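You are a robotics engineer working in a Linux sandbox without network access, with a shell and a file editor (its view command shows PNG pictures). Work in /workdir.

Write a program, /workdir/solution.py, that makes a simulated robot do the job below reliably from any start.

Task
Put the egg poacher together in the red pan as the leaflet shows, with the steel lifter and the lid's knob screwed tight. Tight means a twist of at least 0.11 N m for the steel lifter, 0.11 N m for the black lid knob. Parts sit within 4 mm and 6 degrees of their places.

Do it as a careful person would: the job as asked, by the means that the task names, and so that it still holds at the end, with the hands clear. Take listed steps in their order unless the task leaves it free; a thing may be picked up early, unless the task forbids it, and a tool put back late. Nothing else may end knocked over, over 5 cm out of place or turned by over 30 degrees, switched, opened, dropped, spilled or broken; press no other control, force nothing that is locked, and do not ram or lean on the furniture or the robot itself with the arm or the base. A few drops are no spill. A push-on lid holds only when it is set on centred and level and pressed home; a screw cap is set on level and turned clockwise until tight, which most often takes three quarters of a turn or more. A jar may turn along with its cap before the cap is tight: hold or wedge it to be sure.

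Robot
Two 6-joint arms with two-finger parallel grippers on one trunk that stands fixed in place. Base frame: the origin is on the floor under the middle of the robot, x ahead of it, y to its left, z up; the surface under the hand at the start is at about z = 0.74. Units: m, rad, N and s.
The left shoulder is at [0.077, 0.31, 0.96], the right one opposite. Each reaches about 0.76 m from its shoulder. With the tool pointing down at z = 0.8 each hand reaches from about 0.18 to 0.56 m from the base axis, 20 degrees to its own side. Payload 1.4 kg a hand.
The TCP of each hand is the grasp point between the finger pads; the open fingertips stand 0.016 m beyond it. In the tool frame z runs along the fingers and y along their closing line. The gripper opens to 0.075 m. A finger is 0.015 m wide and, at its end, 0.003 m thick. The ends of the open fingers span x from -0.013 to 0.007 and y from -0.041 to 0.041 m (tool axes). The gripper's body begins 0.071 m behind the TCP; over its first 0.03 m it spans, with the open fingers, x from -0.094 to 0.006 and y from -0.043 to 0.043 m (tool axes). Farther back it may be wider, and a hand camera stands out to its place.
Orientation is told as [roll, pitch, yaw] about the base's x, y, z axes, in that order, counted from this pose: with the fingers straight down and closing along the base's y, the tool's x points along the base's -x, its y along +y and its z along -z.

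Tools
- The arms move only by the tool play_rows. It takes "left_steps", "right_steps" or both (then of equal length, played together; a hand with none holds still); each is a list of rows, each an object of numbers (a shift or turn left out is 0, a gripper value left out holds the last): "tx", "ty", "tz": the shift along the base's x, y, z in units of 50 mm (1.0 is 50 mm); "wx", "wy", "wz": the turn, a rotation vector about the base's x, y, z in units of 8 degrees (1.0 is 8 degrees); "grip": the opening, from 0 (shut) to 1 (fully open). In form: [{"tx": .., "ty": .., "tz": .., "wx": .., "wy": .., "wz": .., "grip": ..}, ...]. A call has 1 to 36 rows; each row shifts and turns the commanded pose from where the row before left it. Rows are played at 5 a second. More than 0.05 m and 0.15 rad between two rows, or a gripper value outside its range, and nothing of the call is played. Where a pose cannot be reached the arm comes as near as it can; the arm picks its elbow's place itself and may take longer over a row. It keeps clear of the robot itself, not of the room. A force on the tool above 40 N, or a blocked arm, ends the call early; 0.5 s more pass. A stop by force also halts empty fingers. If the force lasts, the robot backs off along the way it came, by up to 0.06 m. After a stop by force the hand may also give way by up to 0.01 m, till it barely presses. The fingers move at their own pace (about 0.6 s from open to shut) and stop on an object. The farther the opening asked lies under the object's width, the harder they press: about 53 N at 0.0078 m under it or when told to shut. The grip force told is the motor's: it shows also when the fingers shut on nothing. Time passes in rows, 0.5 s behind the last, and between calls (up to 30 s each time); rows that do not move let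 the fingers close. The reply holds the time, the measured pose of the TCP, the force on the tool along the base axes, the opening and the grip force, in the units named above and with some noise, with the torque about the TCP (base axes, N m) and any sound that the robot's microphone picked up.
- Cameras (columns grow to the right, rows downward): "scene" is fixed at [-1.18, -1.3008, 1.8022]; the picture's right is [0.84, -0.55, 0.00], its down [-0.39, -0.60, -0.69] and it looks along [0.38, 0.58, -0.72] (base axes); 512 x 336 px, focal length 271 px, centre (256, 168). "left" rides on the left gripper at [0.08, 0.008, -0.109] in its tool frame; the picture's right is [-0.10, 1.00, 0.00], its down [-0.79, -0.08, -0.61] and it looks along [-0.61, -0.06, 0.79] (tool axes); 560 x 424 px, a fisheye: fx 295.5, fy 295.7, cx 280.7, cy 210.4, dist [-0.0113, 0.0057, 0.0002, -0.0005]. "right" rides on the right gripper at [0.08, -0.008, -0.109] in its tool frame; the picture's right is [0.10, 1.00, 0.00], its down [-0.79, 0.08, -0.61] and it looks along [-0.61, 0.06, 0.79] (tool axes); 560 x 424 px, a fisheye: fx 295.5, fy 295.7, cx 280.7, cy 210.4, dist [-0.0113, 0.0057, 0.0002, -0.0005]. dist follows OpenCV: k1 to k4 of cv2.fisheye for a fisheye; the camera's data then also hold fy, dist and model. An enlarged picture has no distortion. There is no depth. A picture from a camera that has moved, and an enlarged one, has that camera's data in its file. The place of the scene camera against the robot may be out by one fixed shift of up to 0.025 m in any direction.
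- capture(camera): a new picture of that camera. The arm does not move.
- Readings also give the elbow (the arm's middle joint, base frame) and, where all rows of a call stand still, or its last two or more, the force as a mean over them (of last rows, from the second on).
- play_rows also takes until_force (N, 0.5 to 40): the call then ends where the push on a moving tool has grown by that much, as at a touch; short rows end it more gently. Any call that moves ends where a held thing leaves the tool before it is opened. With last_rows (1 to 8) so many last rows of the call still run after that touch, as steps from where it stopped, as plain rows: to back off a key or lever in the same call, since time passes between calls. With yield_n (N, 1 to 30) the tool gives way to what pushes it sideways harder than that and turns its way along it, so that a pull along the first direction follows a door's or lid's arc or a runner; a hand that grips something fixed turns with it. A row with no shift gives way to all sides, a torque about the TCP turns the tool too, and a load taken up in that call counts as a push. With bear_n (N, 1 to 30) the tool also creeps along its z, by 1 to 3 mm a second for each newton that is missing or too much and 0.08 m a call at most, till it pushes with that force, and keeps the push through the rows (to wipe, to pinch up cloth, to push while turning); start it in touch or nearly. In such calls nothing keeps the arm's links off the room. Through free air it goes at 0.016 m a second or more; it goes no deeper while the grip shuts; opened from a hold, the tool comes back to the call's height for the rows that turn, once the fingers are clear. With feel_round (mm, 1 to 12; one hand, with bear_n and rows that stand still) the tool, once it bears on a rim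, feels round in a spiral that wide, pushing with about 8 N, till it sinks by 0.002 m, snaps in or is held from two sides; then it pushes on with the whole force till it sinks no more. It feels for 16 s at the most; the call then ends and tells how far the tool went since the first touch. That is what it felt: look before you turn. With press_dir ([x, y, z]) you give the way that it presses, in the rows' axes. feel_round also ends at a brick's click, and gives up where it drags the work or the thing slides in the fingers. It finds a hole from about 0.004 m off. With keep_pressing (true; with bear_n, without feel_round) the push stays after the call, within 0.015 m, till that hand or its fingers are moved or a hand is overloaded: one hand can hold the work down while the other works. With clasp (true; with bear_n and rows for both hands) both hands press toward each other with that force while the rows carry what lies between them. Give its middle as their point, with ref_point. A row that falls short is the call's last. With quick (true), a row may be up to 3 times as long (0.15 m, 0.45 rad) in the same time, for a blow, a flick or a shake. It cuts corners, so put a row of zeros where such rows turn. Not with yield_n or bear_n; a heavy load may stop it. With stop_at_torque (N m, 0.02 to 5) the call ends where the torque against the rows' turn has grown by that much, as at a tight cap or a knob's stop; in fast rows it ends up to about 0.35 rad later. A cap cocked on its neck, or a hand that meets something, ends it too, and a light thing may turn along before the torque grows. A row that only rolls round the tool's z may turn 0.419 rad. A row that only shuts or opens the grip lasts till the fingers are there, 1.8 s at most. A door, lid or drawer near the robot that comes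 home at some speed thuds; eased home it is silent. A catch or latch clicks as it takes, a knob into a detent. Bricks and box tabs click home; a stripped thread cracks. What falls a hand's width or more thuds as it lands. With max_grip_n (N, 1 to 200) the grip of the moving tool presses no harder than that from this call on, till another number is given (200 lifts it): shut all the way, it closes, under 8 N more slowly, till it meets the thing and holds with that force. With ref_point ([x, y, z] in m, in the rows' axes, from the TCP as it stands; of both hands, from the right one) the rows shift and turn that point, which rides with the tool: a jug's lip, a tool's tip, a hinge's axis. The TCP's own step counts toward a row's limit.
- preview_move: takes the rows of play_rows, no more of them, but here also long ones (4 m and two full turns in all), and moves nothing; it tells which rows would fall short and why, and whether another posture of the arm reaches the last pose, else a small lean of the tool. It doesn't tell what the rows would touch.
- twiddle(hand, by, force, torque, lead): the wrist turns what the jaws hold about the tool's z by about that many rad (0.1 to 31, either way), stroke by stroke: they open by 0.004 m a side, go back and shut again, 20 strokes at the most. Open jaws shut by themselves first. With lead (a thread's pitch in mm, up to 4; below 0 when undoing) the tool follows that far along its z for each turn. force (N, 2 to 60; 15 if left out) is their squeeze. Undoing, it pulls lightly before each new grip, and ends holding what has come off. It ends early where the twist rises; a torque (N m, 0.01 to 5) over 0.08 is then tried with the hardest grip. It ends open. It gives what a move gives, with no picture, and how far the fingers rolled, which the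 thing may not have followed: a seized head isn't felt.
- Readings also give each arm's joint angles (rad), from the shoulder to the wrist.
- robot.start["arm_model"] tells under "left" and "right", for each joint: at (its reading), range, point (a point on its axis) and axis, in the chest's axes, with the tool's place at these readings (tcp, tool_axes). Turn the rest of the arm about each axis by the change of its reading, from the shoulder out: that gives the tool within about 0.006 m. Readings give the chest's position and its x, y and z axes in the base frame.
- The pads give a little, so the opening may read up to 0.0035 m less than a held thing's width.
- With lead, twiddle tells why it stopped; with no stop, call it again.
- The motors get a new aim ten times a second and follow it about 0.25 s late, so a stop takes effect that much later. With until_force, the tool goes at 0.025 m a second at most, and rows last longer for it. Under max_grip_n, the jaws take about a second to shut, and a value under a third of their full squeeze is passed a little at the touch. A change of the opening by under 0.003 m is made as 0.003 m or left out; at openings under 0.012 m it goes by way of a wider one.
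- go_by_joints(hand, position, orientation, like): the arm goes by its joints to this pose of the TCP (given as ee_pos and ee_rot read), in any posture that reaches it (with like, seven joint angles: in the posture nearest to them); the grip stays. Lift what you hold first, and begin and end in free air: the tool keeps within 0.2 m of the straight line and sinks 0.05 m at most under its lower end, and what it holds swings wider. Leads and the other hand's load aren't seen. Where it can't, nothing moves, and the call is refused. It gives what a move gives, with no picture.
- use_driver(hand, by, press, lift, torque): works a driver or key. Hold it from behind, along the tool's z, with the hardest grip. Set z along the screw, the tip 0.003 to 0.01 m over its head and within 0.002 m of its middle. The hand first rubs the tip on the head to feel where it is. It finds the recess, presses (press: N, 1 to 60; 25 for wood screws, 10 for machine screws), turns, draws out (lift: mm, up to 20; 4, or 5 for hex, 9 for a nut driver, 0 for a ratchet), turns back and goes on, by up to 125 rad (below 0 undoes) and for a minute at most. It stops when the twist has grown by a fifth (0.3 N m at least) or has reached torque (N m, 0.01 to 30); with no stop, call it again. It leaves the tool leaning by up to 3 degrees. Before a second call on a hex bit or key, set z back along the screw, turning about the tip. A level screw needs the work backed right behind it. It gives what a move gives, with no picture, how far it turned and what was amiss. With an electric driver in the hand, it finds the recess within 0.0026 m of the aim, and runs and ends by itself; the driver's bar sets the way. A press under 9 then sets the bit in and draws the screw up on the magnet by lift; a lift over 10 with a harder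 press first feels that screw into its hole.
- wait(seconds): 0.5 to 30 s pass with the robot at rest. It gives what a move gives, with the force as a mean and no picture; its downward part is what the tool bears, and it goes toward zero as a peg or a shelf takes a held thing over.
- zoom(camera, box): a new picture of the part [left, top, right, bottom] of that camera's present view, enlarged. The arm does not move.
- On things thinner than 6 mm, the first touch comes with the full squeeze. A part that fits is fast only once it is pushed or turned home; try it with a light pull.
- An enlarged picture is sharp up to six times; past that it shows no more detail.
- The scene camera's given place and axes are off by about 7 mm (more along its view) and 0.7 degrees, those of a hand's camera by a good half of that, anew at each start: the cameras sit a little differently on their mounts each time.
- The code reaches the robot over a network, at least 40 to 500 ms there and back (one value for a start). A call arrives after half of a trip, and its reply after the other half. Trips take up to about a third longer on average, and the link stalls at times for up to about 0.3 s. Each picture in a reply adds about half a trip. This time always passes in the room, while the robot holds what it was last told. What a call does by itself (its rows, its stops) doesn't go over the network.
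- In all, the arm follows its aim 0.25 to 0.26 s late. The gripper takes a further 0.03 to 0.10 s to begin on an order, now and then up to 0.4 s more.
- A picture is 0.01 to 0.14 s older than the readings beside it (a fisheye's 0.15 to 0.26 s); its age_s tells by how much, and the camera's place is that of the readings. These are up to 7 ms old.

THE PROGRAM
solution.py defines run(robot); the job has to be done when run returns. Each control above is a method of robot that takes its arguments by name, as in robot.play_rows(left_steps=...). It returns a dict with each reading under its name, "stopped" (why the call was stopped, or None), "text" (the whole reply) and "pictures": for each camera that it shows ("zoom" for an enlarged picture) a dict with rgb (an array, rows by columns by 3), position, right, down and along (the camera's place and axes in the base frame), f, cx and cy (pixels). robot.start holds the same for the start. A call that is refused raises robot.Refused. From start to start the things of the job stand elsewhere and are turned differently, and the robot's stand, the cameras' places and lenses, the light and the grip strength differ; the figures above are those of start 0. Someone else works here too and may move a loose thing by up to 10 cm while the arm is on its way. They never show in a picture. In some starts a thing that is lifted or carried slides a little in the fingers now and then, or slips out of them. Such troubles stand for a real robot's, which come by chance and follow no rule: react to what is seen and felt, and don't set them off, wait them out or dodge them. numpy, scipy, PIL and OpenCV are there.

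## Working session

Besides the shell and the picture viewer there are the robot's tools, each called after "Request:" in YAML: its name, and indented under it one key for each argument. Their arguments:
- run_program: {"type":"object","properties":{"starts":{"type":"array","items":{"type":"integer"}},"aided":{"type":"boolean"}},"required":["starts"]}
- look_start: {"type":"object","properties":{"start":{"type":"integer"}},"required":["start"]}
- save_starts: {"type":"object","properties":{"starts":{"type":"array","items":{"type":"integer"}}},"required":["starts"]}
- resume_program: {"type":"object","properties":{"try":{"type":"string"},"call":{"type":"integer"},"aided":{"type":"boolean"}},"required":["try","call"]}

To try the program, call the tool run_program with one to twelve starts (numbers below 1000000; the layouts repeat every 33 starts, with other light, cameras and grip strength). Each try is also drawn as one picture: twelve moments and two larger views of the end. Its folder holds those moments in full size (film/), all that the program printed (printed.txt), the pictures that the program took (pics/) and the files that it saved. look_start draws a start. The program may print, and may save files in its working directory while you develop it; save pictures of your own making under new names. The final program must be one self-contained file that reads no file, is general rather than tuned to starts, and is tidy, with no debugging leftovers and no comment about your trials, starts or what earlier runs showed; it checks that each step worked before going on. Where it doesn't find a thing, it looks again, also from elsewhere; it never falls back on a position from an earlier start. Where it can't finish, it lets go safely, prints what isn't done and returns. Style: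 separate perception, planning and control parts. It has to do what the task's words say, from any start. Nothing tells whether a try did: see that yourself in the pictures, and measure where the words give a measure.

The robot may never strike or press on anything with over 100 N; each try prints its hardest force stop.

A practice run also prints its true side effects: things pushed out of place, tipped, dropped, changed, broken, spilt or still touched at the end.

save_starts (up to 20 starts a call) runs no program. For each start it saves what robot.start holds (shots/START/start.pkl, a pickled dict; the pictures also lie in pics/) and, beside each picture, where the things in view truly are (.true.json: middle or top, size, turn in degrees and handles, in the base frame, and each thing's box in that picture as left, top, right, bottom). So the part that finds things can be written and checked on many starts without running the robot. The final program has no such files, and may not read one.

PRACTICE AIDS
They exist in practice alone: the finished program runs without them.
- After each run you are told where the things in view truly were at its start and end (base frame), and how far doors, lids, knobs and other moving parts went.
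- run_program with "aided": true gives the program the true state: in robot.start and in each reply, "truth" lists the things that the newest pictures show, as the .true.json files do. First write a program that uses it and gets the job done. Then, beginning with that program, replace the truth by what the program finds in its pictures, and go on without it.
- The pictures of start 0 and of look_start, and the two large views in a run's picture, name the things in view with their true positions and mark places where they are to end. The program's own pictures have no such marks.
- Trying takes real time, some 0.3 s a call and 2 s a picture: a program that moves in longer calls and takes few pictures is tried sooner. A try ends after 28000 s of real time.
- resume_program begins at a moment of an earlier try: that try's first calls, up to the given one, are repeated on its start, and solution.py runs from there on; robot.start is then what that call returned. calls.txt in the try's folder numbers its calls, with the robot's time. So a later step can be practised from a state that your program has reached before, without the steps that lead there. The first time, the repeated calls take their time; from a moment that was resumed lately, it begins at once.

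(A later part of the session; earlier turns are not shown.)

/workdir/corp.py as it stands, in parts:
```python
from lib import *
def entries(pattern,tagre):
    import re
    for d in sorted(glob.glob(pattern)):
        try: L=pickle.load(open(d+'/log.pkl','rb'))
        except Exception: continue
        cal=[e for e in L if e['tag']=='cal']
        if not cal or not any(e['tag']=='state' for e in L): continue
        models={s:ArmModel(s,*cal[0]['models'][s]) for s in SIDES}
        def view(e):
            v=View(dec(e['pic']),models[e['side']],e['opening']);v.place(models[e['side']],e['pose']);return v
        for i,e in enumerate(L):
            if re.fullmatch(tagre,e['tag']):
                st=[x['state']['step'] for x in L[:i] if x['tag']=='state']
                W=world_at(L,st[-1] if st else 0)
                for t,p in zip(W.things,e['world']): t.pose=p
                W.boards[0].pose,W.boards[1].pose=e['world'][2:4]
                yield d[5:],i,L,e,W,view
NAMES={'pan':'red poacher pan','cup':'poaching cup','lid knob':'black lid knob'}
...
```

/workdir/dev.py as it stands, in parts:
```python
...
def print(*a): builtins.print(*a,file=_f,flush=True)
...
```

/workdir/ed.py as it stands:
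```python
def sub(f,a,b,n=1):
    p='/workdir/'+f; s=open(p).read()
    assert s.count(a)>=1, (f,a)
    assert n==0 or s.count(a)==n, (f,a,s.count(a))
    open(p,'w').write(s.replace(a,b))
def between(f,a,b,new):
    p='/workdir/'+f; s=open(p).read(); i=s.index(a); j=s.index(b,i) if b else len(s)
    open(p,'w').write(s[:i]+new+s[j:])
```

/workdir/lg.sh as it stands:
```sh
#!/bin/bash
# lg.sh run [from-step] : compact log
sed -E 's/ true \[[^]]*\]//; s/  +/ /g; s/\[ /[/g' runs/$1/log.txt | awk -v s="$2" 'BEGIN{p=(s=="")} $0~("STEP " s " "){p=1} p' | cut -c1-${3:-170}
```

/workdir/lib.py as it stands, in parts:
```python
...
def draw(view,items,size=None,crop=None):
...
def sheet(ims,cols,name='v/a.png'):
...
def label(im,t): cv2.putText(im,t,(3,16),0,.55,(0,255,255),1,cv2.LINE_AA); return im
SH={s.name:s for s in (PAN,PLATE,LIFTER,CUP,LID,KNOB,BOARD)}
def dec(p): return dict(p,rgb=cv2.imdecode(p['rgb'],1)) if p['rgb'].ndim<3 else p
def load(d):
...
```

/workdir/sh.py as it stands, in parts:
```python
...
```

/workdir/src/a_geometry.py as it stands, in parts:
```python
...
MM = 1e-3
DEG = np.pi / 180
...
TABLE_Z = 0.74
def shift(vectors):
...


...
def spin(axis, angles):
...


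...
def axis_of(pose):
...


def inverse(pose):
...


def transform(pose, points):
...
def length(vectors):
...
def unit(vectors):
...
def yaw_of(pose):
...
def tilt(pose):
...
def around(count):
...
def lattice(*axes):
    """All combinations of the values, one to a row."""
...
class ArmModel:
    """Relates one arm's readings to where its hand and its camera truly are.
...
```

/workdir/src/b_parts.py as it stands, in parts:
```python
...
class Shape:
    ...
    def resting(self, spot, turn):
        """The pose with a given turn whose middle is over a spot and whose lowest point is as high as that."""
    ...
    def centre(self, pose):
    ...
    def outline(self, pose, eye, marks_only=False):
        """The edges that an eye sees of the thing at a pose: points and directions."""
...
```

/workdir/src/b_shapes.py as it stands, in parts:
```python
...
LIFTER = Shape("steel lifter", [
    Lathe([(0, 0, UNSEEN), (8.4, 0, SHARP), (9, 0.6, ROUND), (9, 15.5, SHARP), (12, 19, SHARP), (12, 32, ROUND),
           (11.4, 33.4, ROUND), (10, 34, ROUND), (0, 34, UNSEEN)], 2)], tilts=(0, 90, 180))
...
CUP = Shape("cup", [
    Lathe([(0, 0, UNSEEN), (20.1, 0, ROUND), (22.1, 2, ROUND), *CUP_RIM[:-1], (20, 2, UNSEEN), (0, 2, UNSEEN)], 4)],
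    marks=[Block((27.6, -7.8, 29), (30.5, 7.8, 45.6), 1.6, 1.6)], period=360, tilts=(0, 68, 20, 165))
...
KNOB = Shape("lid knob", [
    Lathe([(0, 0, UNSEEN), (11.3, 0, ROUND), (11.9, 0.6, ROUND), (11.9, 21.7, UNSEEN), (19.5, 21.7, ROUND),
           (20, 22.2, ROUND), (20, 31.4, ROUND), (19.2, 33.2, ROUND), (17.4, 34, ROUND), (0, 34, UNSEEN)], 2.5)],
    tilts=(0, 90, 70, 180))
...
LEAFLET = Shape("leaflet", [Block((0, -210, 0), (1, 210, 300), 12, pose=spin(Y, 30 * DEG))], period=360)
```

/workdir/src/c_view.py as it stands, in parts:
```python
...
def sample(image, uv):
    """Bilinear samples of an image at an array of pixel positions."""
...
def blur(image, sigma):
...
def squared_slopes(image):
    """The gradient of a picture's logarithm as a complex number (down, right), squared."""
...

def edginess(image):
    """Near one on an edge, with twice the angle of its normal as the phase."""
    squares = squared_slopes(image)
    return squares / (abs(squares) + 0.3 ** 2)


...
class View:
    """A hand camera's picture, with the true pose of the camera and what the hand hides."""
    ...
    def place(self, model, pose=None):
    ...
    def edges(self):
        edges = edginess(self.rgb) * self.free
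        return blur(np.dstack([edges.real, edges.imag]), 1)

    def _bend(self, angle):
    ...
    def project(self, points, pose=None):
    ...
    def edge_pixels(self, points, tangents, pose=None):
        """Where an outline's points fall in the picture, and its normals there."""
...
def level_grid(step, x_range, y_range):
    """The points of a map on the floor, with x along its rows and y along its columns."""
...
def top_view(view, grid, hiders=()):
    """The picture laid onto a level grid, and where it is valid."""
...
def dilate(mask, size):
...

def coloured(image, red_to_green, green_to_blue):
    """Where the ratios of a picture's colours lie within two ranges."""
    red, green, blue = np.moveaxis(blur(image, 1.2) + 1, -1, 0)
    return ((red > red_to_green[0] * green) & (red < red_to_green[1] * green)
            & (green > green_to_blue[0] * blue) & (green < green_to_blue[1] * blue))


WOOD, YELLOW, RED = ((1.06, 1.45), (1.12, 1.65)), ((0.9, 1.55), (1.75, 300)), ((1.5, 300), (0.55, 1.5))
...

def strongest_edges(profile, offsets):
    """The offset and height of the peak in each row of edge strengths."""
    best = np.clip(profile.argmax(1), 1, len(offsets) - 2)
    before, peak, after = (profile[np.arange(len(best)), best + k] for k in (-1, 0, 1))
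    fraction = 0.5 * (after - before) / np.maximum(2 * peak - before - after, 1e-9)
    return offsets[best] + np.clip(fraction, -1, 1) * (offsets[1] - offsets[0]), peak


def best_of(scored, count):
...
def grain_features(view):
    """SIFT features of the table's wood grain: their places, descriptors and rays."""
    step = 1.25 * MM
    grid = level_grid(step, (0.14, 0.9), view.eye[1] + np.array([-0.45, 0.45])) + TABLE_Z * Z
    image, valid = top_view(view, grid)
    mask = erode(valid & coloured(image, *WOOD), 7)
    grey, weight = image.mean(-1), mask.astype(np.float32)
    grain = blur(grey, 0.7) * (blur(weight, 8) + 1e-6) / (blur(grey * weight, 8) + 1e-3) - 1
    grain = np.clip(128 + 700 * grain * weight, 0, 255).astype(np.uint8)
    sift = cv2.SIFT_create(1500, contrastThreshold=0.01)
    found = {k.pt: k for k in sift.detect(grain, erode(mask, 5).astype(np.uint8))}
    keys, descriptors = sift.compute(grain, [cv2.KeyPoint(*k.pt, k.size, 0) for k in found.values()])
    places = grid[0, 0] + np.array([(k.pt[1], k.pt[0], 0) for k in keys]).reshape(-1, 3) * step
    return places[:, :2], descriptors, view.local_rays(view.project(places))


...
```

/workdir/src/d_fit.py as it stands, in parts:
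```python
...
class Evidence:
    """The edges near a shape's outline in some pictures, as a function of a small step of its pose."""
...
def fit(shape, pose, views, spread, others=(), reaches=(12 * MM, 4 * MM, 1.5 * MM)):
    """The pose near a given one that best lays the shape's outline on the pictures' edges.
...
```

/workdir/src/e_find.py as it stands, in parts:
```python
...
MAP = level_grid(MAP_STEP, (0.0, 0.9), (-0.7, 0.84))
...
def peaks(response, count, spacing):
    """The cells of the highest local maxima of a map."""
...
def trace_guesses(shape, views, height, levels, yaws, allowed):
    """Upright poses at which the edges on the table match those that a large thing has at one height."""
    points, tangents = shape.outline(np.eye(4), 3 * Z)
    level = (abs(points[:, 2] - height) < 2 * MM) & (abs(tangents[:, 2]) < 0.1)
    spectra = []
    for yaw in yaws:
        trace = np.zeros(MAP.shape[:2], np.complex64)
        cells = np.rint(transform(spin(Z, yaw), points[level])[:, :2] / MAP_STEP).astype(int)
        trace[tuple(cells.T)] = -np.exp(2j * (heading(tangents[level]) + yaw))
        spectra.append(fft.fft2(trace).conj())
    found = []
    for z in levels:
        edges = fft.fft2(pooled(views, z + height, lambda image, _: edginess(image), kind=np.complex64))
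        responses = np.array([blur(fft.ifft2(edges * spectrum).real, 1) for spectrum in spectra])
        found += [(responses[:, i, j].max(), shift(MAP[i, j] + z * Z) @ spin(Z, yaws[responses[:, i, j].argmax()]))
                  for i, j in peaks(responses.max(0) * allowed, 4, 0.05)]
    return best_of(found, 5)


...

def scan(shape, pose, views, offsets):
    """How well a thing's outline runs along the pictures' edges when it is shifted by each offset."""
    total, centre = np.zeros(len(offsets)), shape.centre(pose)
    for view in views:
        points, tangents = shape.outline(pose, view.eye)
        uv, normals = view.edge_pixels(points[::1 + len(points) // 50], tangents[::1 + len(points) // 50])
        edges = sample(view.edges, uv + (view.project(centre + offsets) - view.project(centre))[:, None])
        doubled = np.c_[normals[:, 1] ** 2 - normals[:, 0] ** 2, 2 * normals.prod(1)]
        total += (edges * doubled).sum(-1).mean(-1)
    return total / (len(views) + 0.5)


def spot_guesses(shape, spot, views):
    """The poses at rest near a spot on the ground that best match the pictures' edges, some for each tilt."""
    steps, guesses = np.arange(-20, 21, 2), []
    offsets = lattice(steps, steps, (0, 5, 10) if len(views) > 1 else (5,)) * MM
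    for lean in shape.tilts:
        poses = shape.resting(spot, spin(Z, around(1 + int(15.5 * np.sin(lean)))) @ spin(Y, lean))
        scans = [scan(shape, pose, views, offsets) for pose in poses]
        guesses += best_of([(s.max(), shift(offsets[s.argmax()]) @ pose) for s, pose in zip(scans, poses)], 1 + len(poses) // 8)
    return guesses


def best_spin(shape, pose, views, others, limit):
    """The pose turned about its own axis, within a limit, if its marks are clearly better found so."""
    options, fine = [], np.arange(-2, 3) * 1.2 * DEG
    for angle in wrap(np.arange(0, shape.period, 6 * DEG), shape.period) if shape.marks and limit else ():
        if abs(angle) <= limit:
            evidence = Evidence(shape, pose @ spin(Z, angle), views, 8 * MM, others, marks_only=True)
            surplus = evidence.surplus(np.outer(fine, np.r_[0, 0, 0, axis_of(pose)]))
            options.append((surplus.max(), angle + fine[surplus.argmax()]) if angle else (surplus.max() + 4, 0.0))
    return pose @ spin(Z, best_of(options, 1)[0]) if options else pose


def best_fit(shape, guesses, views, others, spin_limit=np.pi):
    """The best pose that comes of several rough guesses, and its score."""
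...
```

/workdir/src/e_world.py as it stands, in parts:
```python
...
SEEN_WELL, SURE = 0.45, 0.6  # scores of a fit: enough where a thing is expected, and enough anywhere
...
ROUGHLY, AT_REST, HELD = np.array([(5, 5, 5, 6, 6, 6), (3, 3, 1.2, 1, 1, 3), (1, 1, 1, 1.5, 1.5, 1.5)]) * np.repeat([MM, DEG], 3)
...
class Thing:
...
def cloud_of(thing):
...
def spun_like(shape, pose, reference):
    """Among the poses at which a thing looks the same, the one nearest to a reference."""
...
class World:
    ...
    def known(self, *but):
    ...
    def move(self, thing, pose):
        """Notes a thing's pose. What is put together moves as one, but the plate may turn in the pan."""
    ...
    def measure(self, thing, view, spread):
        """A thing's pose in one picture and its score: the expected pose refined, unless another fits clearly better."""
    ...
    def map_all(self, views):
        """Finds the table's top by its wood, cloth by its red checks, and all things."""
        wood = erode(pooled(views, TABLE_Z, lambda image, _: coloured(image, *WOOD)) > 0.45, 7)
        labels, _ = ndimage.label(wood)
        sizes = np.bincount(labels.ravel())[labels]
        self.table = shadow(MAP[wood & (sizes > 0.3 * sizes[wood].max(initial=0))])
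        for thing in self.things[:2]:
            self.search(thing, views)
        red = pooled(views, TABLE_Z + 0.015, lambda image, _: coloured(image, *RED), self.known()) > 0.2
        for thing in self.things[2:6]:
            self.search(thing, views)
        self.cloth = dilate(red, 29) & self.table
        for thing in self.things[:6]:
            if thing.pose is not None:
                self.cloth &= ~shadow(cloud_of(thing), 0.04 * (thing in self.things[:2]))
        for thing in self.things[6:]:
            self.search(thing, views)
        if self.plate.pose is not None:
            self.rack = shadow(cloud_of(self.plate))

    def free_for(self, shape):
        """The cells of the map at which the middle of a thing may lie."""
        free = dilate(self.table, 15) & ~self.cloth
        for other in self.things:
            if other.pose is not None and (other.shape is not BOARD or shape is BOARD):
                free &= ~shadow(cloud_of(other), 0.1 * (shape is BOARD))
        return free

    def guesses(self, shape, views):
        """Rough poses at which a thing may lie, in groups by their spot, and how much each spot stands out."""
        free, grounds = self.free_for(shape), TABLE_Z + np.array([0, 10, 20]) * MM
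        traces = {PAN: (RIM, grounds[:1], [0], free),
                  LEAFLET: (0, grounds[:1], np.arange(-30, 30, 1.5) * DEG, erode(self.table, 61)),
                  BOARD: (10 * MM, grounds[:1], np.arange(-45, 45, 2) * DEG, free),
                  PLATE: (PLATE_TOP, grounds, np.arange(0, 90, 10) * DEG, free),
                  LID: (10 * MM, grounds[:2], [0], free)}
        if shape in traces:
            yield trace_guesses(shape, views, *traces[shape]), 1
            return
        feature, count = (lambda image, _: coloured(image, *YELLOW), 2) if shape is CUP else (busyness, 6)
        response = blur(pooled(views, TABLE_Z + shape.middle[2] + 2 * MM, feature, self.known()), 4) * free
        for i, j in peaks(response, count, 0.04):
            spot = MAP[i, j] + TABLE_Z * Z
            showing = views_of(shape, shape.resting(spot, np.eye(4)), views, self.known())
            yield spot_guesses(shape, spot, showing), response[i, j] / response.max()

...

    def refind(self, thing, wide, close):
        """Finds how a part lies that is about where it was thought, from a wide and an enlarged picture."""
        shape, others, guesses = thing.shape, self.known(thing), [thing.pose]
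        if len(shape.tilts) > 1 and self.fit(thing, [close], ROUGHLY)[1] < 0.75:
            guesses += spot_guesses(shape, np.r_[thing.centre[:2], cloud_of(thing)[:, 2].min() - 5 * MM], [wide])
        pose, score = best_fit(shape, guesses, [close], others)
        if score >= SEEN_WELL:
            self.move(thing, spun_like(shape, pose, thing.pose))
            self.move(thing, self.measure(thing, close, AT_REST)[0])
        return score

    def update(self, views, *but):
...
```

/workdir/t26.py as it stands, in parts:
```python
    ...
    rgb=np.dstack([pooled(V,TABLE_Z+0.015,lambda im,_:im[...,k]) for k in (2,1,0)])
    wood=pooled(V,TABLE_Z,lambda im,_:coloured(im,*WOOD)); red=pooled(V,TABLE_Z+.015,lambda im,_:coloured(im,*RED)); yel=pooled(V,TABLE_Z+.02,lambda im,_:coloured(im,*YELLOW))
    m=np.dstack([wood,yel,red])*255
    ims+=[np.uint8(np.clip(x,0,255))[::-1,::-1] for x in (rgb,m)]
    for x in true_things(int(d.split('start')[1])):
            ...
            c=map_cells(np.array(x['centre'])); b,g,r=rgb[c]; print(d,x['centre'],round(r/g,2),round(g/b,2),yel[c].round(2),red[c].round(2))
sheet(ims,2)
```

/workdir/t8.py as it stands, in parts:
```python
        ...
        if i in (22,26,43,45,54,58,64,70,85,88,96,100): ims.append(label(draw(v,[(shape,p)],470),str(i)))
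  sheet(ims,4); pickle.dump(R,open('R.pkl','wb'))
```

```bash
cd /workdir; cat > /tmp/e6.py <<'EOF'
from ed import *
between('src/c_view.py','def coloured(','def strongest_edges','''def reddish(image, _=None):
    red, green, blue = np.moveaxis(blur(image, 1.2), -1, 0)
    return (red > 1.5 * green) & (green < 1.5 * blue) & (blue < 1.8 * green)


def yellowish(image, _=None):
    red, green, blue = np.moveaxis(blur(image, 1.2), -1, 0)
    return (green > 1.7 * blue) & (red > 0.9 * green) & (red < 1.55 * green)


def wooden(image, _=None):
    red, green, blue = np.moveaxis(blur(image, 1.2), -1, 0)
    return (red > 1.2 * blue) & (red < 1.45 * green) & (green < 1.65 * blue)


def balance(views):
    """Takes the colour cast out of one camera's pictures of the table, by their two main tints: wood and grey."""
    grid = level_grid(8 * MM, (0.0, 0.9), (-0.8, 0.8)) + TABLE_Z * Z
    logs = np.log(np.vstack([image[valid] for image, valid in (top_view(view, grid) for view in views)]) + 1)
    tints = logs - logs[:, 1:2]
    between = tints.mean(0)
    for _ in range(6):
        warm = (tints - between) @ (1, 0, -1) > 0
        between = (np.median(tints[warm], 0) + np.median(tints[~warm], 0)) / 2
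    for view in views:
        view.rgb *= (1.08, 1, 0.89) / np.exp(between)


''')
sub('src/c_view.py','valid & coloured(image, *WOOD)','valid & wooden(image)')
sub('src/e_world.py','lambda image, _: coloured(image, *WOOD)','wooden')
sub('src/e_world.py','lambda image, _: coloured(image, *RED)','reddish')
sub('src/e_world.py','(lambda image, _: coloured(image, *YELLOW), 2)','(yellowish, 2)')
sub('src/e_world.py','free = dilate(self.table, 15) & ~self.cloth','free = dilate(self.table, 31) & ~self.cloth')
sub('t26.py','lambda im,_:coloured(im,*WOOD)','wooden');sub('t26.py','lambda im,_:coloured(im,*RED)','reddish');sub('t26.py','lambda im,_:coloured(im,*YELLOW)','yellowish')
sub('t26.py','''    ims+=[np.uint8(np.clip(x,0,255))[::-1,::-1] for x in (rgb,m)]''','''    ims+=[cv2.resize(np.uint8(np.clip(x,0,255))[::-1,::-1],None,fx=.5,fy=.5,interpolation=cv2.INTER_AREA) for x in (rgb,m)]''')
sub('t26.py','sheet(ims,2)','sheet(ims,4)')
EOF
PYTHONPATH=. python3 /tmp/e6.py; python3 t26.py runs/028_start{1,2,3,4,5,6,7,9,10,11,12} runs/022_start8 | awk '{print $1,$5,$6,$7,$8}' | sort -k3,3n | head -4
```

```text
runs/022_start8 1.18 1.83 0.57 0.0
runs/028_start9 1.23 1.95 0.92 0.0
runs/028_start4 1.26 1.99 0.94 0.0
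runs/028_start1 1.25 2.18 0.84 0.0
```

View /workdir/v/a.png

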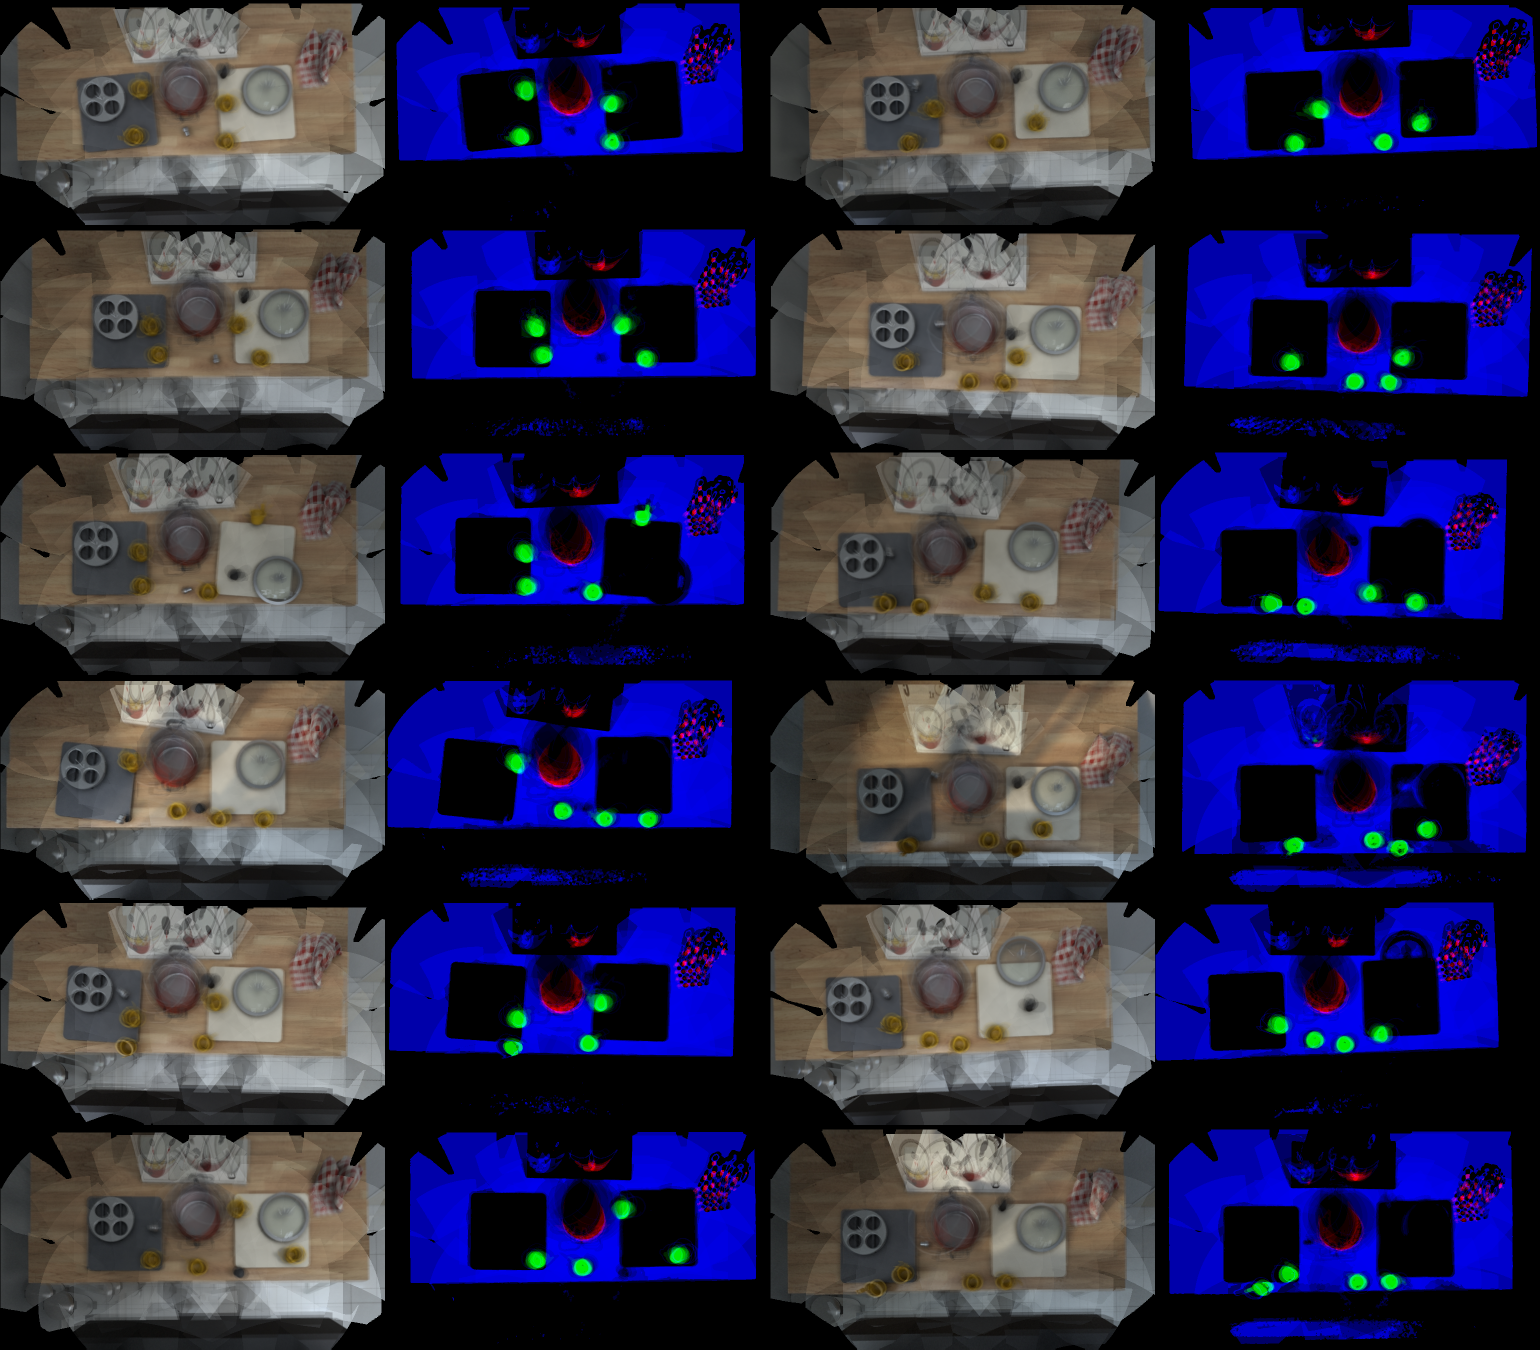

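```bash
cd /workdir; sed -i 's/return (red > 1.2 \* blue) \& (red < 1.45/return (red > 1.15 * blue + 4) \& (red < 1.45/' src/c_view.py; ./lg.sh 028_start7 1 | head -50; python3 sh.py 028_start7 60,61,92,93 4
```

```text
[91 157s] STEP 1 set the steel lifter on its stud cpu 95
[91 157s] PICK steel lifter [0.322, 0.346, 0.761] y-23 t93 cost 24.5
 #33 fit steel lifter s0.76 moved [-0.2 0.1 0.2 0. 0.1 -0. ] y-22.7 t91.4 y75 t91 err [5.6 -1.5 -0.7]
 #35 refind steel lifter s0.76 [0.322, 0.348, 0.761] y-23 t91 y75 t91 err [5.6 -1.5 -0.7]
 #36 fit steel lifter s0.82 moved [0.3 -0.4 -0.5 -0.1 -0.2 -0.1] y-23.0 t91.6 y75 t91 err [5.9 -1.8 -1.3]
 approached [-0.5 0.1 -0.9 0. 0.4 -0.1] F [-0.6 -0.5 -0.6]
 #37 held steel lifter s0.81 moved [-0.3 -2.4 -0.4 0.1 -0.1 -4.4] y-29.2 t91.7 y65 t91 err [6.3 -1.3 -1.6]
 picked left grip0 pitch -45 w 0.0225 F [-0.8 0. -1.1] q [0.56 0.05 2.73 -0.02 0.73 1.05]
 placing stop [0.364, 0.37, 0.75] tilt 0 q [-0.28 0.78 2.02 0.7 -0.72 1.29]
[107 224s] STOPPED stopped in row 18 (left hand): the held thing left the tool; the commanded pose is now the measured one
stopped in row 18 (left hand): the held thing left the tool; the commanded pose is now the measured one; looking again
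 refit pan 5 0.76
 refit glass lid 5 0.64
 refit cup 5 0.71
 refit cup 5 0.73
 refit cup 5 0.71
 refit cup 5 0.69
 refit lid knob 5 0.77
 search steel lifter s0.63 [0.33, 0.339, 0.761] y-92 t77
 #61 refind steel lifter s0.38 [0.33, 0.339, 0.761] y-92 t77 y-19 t81 err [-10.6 -7.6 -0.6]
 #63 refind steel lifter s0.33 [0.645, -0.321, 0.748] y16 t91 y-19 t81 err [304. -667.7 -14.5]
 #65 refind steel lifter s0.26 [0.457, 0.476, 0.763] y0 t12 y-19 t81 err [115.6 128.6 1. ]
 #67 refind steel lifter s0.27 [0.466, 0.55, 0.758] y-0 t1 y-19 t81 err [124.6 202.7 -3.8]
 #69 refind steel lifter s0.34 [0.305, 0.388, 0.75] y-137 t90 y-19 t81 err [-36.3 41.5 -12.3]
the steel lifter isn't to be seen; looking again
 refit pan 5 0.7
 refit glass lid 5 0.59
 refit cup 5 0.69
 refit cup 5 0.74
 refit cup 5 0.68
 refit cup 5 0.66
 refit lid knob 5 0.71
 search glass lid s0.79 [0.538, -0.202, 0.773] y0 t0
 search steel lifter s0.63 [0.352, 0.328, 0.767] y-90 t76
 #93 refind steel lifter s0.30 [0.352, 0.328, 0.767] y-90 t76 y-19 t81 err [10.7 -18.7 4.6]
 #95 refind steel lifter s0.26 [0.617, -0.293, 0.748] y177 t85 y-19 t81 err [276.4 -639.9 -14.4]
 #97 refind steel lifter s0.20 [0.727, -0.445, 0.756] y-0 t11 y-19 t81 err [386.5 -791.8 -5.6]
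 #99 refind steel lifter s0.31 [0.466, 0.551, 0.759] y0 t6 y-19 t81 err [125.1 203.9 -2.6]
 #101 refind steel lifter s0.30 [0.458, 0.48, 0.762] y-1 t14 y-19 t81 err [116.7 133.2 -0.5]
the steel lifter isn't to be seen; looking again
 refit pan 5 0.69
 refit glass lid 5 0.66
 refit cup 5 0.66
 refit cup 5 0.67
 refit cup 5 0.71
 refit cup 5 0.73
 refit lid knob 5 0.7
 search steel lifter s0.60 [0.345, 0.336, 0.758] y0 t102
 #125 refind steel lifter s0.39 [0.345, 0.336, 0.758] y0 t102 y-19 t81 err [3.6 -11.3 -4.2]
 #127 refind steel lifter s0.31 [0.625, -0.317, 0.751] y18 t95 y-19 t81 err [284.2 -663.7 -11.2]
[60, 61, 92, 93]
```

View /workdir/v/a.png

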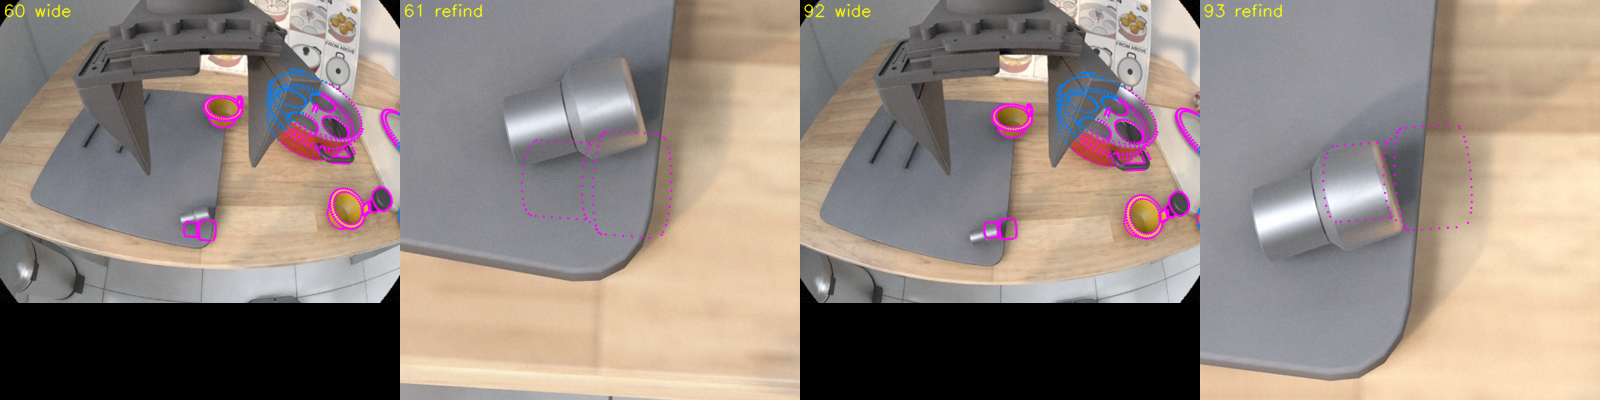

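```bash
cd /workdir; cat > t28.py <<'EOF'
from corp import *
import lib
C=[]
for run,i,L,e,W,view in entries('runs/02[78]*','refind'):
    t=W.things[e['thing']]
    if t.shape not in (LIFTER,KNOB,CUP): continue
    wide,close=view(L[i-1]),view(e); pose=e['items'][0][1]
    s=W.fit(t,[close],AT_REST,pose)[1]
    if run=='028_start7' and t.shape is LIFTER and i>50:
        if length(LIFTER.centre(pose)[:2]-[0.345,0.345])>0.03: continue
        G=[LIFTER.resting(np.array([0.345+a,0.345+b,0.75]),spin(Z,y*DEG)@spin(Y,85*DEG)) for a in(-.005,0,.005) for b in (-.005,0,.005) for y in (-60,-70,-80)]
        p2,s=best_fit(LIFTER,G,[close],[]); print(i,s,LIFTER.centre(p2)); C.append((run,i,t.shape.name,L[i-1],e,p2,pose,[(x.shape.name,x.pose) for x in W.known(t) if x.shape is not LEAFLET],L[[k for k,x in enumerate(L) if x['tag']=='cal'][0]])); continue
    if s>0.6 and (t.shape is not CUP or i%3==0 or tilt(pose)>0.2): C.append((run,i,t.shape.name,L[i-1],e,pose,None,[(x.shape.name,x.pose) for x in W.known(t) if x.shape is not LEAFLET],L[[k for k,x in enumerate(L) if x['tag']=='cal'][0]]))
pickle.dump(C,open('/tmp/refind.pkl','wb')); print(len(C),[sum(c[2]==n for c in C) for n in ('steel lifter','lid knob','cup')])
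EOF
python3 t28.py
```

```text
61 0.7185041 [0.35 0.35 0.76]
93 0.7058515 [0.35 0.35 0.76]
125 0.7095734 [0.35 0.35 0.76]
157 0.72915006 [0.35 0.35 0.76]
72 [40, 10, 22]
```

```bash
cd /workdir; cat > t29.py <<'EOF'
from lib import *
import lib
C=pickle.load(open('/tmp/refind.pkl','rb'))
def mk(e,cal):
    m=ArmModel(e['side'],*cal['models'][e['side']]); v=View(dec(e['pic']),m,e['opening']); v.place(m,e['pose']); return v
def edge_map(v,sat,sig,res):
    k=min(1,res/v.f); im=cv2.resize(v.rgb,None,fx=k,fy=k,interpolation=cv2.INTER_AREA); sq=squared_slopes(im); ed=sq/(abs(sq)+sat**2)
    ed=cv2.resize(blur(np.dstack([ed.real,ed.imag]),sig),v.rgb.shape[1::-1])*v.free[...,None]; return ed
def guesses(shape,spot,v,E,dens,npk,keep,mode):
    steps=np.arange(-20,21,2); offsets=lattice(steps,steps,(5,))*MM; out=[]
    for lean in shape.tilts:
        poses=shape.resting(spot,spin(Z,around(1+int(dens*np.sin(lean))))@spin(Y,lean)); sc=[]
        for pose in poses:
            p,t=shape.outline(pose,v.eye); k=1+len(p)//50; p,t=p[::k],t[::k]
            _,n=v.edge_pixels(p,t); r=(sample(E,v.project(p+offsets[:,None]))*np.c_[n[:,1]**2-n[:,0]**2,2*n.prod(1)]).sum(-1)
            s=(r if mode==0 else np.maximum(r,0) if mode==1 else np.sqrt(np.maximum(r,0))).mean(-1).reshape(21,21)
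            pk=np.argwhere(s==ndimage.maximum_filter(s,5)); pk=pk[np.argsort(-s[tuple(pk.T)])[:npk]]
            sc+=[(s[a,b],shift(offsets[a*21+b])@pose) for a,b in pk]
        out+=sorted(sc,key=lambda x:-x[0])[:keep]
    return sorted(out,key=lambda x:-x[0])
V={'w.3':(0,.3,1,295,15.5,0),'w.15':(0,.15,1,295,15.5,0),'w.15d':(0,.15,1,295,23.5,0),'c.15':(1,.15,1,295,23.5,0),'c.08':(1,.08,1,295,23.5,0),'c.15r':(1,.15,1,295,23.5,1),'c.15hi':(1,.1,1.5,450,23.5,0),'c.15hir':(1,.1,1.5,450,23.5,1)}
R={k:[] for k in V}; rnd=np.random.default_rng(0)
for run,i,name,ew,ec,pose,start,others,cal in C:
    shape=SH[name]; vs=mk(ew,cal),mk(ec,cal); c=shape.centre(pose)
    spot=np.r_[c[:2]+rnd.uniform(-.008,.008,2),transform(pose,shape.sparse)[:,2].min()-5*MM]
    for k,(w,sat,sig,res,dens,mode) in V.items():
        G=guesses(shape,spot,vs[w],edge_map(vs[w],sat,sig,res),dens,2,30,mode)
        ok=[length(shape.centre(g)-c)<5*MM and axis_of(g)@axis_of(pose)>np.cos(20*DEG) for _,g in G]
        R[k].append(ok.index(True) if any(ok) else 99)
for k,r in R.items(): r=np.array(r); print(k,[(r<n).sum() for n in (1,2,4,8,16)],len(r),[(C[j][0][4:],C[j][1],C[j][2][:3],int(r[j])) for j in np.flatnonzero(r>=4)][:9])
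EOF
python3 t29.py | sed 's/np.int64//g'
```

```text
w.3 [(37), (45), (48), (59), (64)] 72 [('start0', 63, 'cup', 6), ('start0', 105, 'cup', 13), ('start2', 34, 'ste', 9), ('start2', 40, 'ste', 99), ('start3', 34, 'ste', 30), ('start1', 77, 'ste', 99), ('start1', 138, 'cup', 8), ('start1', 144, 'cup', 9), ('start12', 37, 'ste', 5)]
w.15 [(33), (40), (47), (61), (66)] 72 [('start0', 63, 'cup', 7), ('start0', 105, 'cup', 14), ('start2', 34, 'ste', 4), ('start2', 40, 'ste', 5), ('start3', 34, 'ste', 5), ('start1', 77, 'ste', 99), ('start1', 138, 'cup', 8), ('start1', 144, 'cup', 11), ('start10', 81, 'cup', 5)]
w.15d [(38), (45), (50), (57), (67)] 72 [('start0', 63, 'cup', 10), ('start0', 99, 'cup', 5), ('start0', 105, 'cup', 21), ('start2', 34, 'ste', 5), ('start3', 34, 'ste', 6), ('start1', 108, 'cup', 5), ('start1', 138, 'cup', 12), ('start1', 144, 'cup', 13), ('start12', 37, 'ste', 8)]
c.15 [(42), (49), (61), (63), (68)] 72 [('start0', 63, 'cup', 7), ('start0', 105, 'cup', 7), ('start1', 138, 'cup', 11), ('start12', 37, 'ste', 13), ('start5', 81, 'cup', 14), ('start7', 61, 'ste', 22), ('start7', 93, 'ste', 24), ('start7', 125, 'ste', 13), ('start7', 157, 'ste', 99)]
c.08 [(41), (47), (56), (60), (69)] 72 [('start0', 63, 'cup', 8), ('start0', 105, 'cup', 13), ('start1', 138, 'cup', 13), ('start1', 144, 'cup', 6), ('start12', 37, 'ste', 10), ('start12', 75, 'cup', 4), ('start2', 123, 'cup', 5), ('start3', 108, 'cup', 8), ('start4', 81, 'cup', 5)]
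c.15r [(44), (52), (61), (66), (69)] 72 [('start0', 63, 'cup', 4), ('start1', 138, 'cup', 7), ('start1', 144, 'cup', 5), ('start12', 37, 'ste', 9), ('start2', 44, 'ste', 17), ('start7', 61, 'ste', 19), ('start7', 93, 'ste', 11), ('start7', 125, 'ste', 13), ('start7', 157, 'ste', 31)]
c.15hi [(45), (54), (64), (66), (72)] 72 [('start1', 138, 'cup', 10), ('start12', 37, 'ste', 12), ('start7', 61, 'ste', 5), ('start7', 93, 'ste', 9), ('start7', 125, 'ste', 8), ('start7', 157, 'ste', 15), ('start9', 93, 'cup', 5), ('start9', 128, 'cup', 13)]
c.15hir [(48), (55), (64), (66), (69)] 72 [('start1', 138, 'cup', 6), ('start1', 144, 'cup', 4), ('start12', 37, 'ste', 11), ('start2', 44, 'ste', 17), ('start7', 61, 'ste', 12), ('start7', 93, 'ste', 9), ('start7', 125, 'ste', 18), ('start7', 157, 'ste', 28)]
```

```bash
cd /workdir; cat > /tmp/e7.py <<'EOF'
from ed import *
sub('src/c_view.py','''def edginess(image):
    """Near one on an edge, with twice the angle of its normal as the phase."""
    squares = squared_slopes(image)
    return squares / (abs(squares) + 0.3 ** 2)
''','''def edginess(image, _=None, faint=0.3):
    """Near one on an edge that is more than faint, with twice the angle of its normal as the phase."""
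    squares = squared_slopes(image)
    return squares / (abs(squares) + faint ** 2)
''')
sub('src/c_view.py','''        edges = edginess(self.rgb) * self.free
        return blur(np.dstack([edges.real, edges.imag]), 1)
''','''        scale = min(1, 450 / self.f)
        edges = edginess(cv2.resize(self.rgb, None, fx=scale, fy=scale, interpolation=cv2.INTER_AREA), faint=0.13)
        edges = blur(np.dstack([edges.real, edges.imag]), scale * self.f / 300)
        return cv2.resize(edges, self.free.shape[::-1]) * self.free[..., None]
''')
sub('src/e_find.py','lambda image, _: edginess(image)','edginess')
sub('src/e_find.py','''        found += [(responses[:, i, j].max(), shift(MAP[i, j] + z * Z) @ spin(Z, yaws[responses[:, i, j].argmax()]))
                  for i, j in peaks(responses.max(0) * allowed, 4, 0.05)]
    return best_of(found, 5)
''','''        guesses += [shift(MAP[i, j] + z * Z) @ spin(Z, yaws[responses[:, i, j].argmax()])
                    for i, j in peaks(responses.max(0) * allowed, 3, 0.05)]
    return guesses
''')
sub('src/e_find.py','''    found = []
    for z in levels:''','''    guesses = []
    for z in levels:''')
between('src/e_find.py','def scan(','def best_spin','''def scan(shape, pose, views, offsets):
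    """The two offsets of a pose at which a thing's outline best runs along the pictures' edges: merits and poses."""
    merits = np.zeros(len(offsets))
    for view in views:
        points, tangents = (array[::1 + len(array) // 50] for array in shape.outline(pose, view.eye))
        _, normals = view.edge_pixels(points, tangents)
        doubled = np.c_[normals[:, 1] ** 2 - normals[:, 0] ** 2, 2 * normals.prod(1)]
        merits += (sample(view.edges, view.project(points + offsets[:, None])) * doubled).sum(-1).mean(-1)
    first = merits.argmax()
    second = np.where(length((offsets - offsets[first])[:, :2]) > 5 * MM, merits, -np.inf).argmax()
    return [(merits[k], shift(offsets[k]) @ pose) for k in (first, second)]


def spot_guesses(shape, spot, views):
    """The poses at rest near a spot on the ground that best match the pictures' edges, some for each tilt."""
    steps, guesses = np.arange(-20, 21, 2), []
    offsets = lattice(steps, steps, (0, 5, 10) if len(views) > 1 else (5,)) * MM
    for lean in shape.tilts:
        poses = shape.resting(spot, spin(Z, around(1 + int(19.5 * np.sin(lean)))) @ spin(Y, lean))
        found = [entry for pose in poses for entry in scan(shape, pose, views, offsets)]
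        guesses += best_of(found, 1 + len(found) // (3 + 4 * len(views)) * 2)
    return guesses


''')
sub('src/e_world.py','''    def refind(self, thing, wide, close):
        """Finds how a part lies that is about where it was thought, from a wide and an enlarged picture."""
        shape, others, guesses = thing.shape, self.known(thing), [thing.pose]
        if len(shape.tilts) > 1 and self.fit(thing, [close], ROUGHLY)[1] < 0.75:
            guesses += spot_guesses(shape, np.r_[thing.centre[:2], cloud_of(thing)[:, 2].min() - 5 * MM], [wide])
        pose, score = best_fit(shape, guesses, [close], others)
        if score >= SEEN_WELL:
            self.move(thing, spun_like(shape, pose, thing.pose))
            self.move(thing, self.measure(thing, close, AT_REST)[0])
        return score
''','''    def refind(self, thing, view):
        """Finds how a part lies that is about where it was thought, from an enlarged picture."""
        shape, guesses = thing.shape, [thing.pose]
        if shape.radius > 0.05:
            guesses += list(shift(np.outer([-0.01, 0.01], unit(thing.centre - view.eye))) @ thing.pose)
        elif self.fit(thing, [view], ROUGHLY)[1] < 0.75:
            guesses += spot_guesses(shape, np.r_[thing.centre[:2], cloud_of(thing)[:, 2].min() - 5 * MM], [view])
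        pose, score = best_fit(shape, guesses, [view], self.known(thing))
        if score >= SEEN_WELL:
            self.move(thing, spun_like(shape, pose, thing.pose))
            self.move(thing, self.measure(thing, view, AT_REST)[0])
        return score
''')
EOF
PYTHONPATH=. python3 /tmp/e7.py; cat > t30.py <<'EOF'
from lib import *
C=pickle.load(open('/tmp/refind.pkl','rb'))
def mk(e,cal):
    m=ArmModel(e['side'],*cal['models'][e['side']]); v=View(dec(e['pic']),m,e['opening']); v.place(m,e['pose']); return v
rnd=np.random.default_rng(int(sys.argv[1])); t0=time.time(); bad=0
for run,i,name,ew,ec,pose,start,others,cal in C:
    shape=SH[name]; v=mk(ec,cal); c=shape.centre(pose); O=[Thing(SH[n],p) for n,p in others]
    spot=np.r_[c[:2]+rnd.uniform(-.01,.01,2),transform(pose,shape.sparse)[:,2].min()-5*MM+rnd.uniform(-.003,.003)]
    G=spot_guesses(shape,spot,[v]); g,s=best_fit(shape,G,[v],O)
    d=length(shape.centre(g)-c)/MM; a=np.arccos(min(1,axis_of(g)@axis_of(pose)))/DEG; sp=yaw_of(inverse(pose)@g)/DEG*(shape is CUP)
    if d>6 or a>8 or abs(sp)>6: bad+=1; print(run,i,name,len(G),'s%.2f d%.0f a%.0f sp%.0f'%(s,d,a,sp),'orig s%.2f tilt %.0f'%(Evidence(shape,pose,[v],2*MM,O).score(np.zeros(6)),tilt(pose)/DEG))
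print(bad,len(C),time.time()-t0)
EOF
export OMP_NUM_THREADS=1 OPENBLAS_NUM_THREADS=1; python3 t30.py 0 > o1.txt & python3 t30.py 1; wait; cat o1.txt
```

```text
028_start10 81 cup 20 s0.97 d10 a180 sp-11 orig s0.93 tilt 17
028_start2 24 steel lifter 13 s0.60 d10 a4 sp0 orig s0.71 tilt 92
028_start2 38 steel lifter 13 s0.61 d8 a1 sp0 orig s0.65 tilt 90
028_start2 44 steel lifter 13 s0.55 d5 a176 sp0 orig s0.72 tilt 91
028_start7 61 steel lifter 13 s0.46 d20 a85 sp0 orig s0.72 tilt 81
5 72 71.07011604309082
027_start0 99 cup 20 s0.89 d10 a153 sp-138 orig s0.85 tilt 16
028_start10 81 cup 20 s0.97 d10 a180 sp-11 orig s0.93 tilt 17
028_start2 38 steel lifter 13 s0.61 d8 a1 sp0 orig s0.65 tilt 90
028_start2 44 steel lifter 13 s0.55 d5 a176 sp0 orig s0.72 tilt 91
028_start9 128 cup 20 s0.71 d1 a8 sp0 orig s0.85 tilt 24
5 72 71.82517051696777
```

```bash
cd /workdir; cat > t31.py <<'EOF'
from lib import *
C=pickle.load(open('/tmp/refind.pkl','rb'))
def mk(e,cal):
    m=ArmModel(e['side'],*cal['models'][e['side']]); v=View(dec(e['pic']),m,e['opening']); v.place(m,e['pose']); return v
ims=[[],[]]
for run,i,name,ew,ec,pose,start,others,cal in C:
    if (run[4:],i) not in (('start10',81),('start0',99),('start2',44),('start2',38)): continue
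    shape=SH[name]; v=mk(ec,cal); c=shape.centre(pose); O=[Thing(SH[n],p) for n,p in others]
    spot=np.r_[c[:2],transform(pose,shape.sparse)[:,2].min()-5*MM]
    G=spot_guesses(shape,spot,[v]); g,s=best_fit(shape,G,[v],O)
    for k,p in enumerate((pose,g)): E=Evidence(shape,p,[v],2*MM,O); ims[k].append(label(draw(v,[(shape,p)],400),'%s %d s%.2f n%d t%.0f'%(run[4:],i,E.score(np.zeros(6)),E.count,tilt(p)/DEG)))
sheet(ims[0]+ims[1],4)
EOF
python3 t31.py
```

```text
(no output)
```

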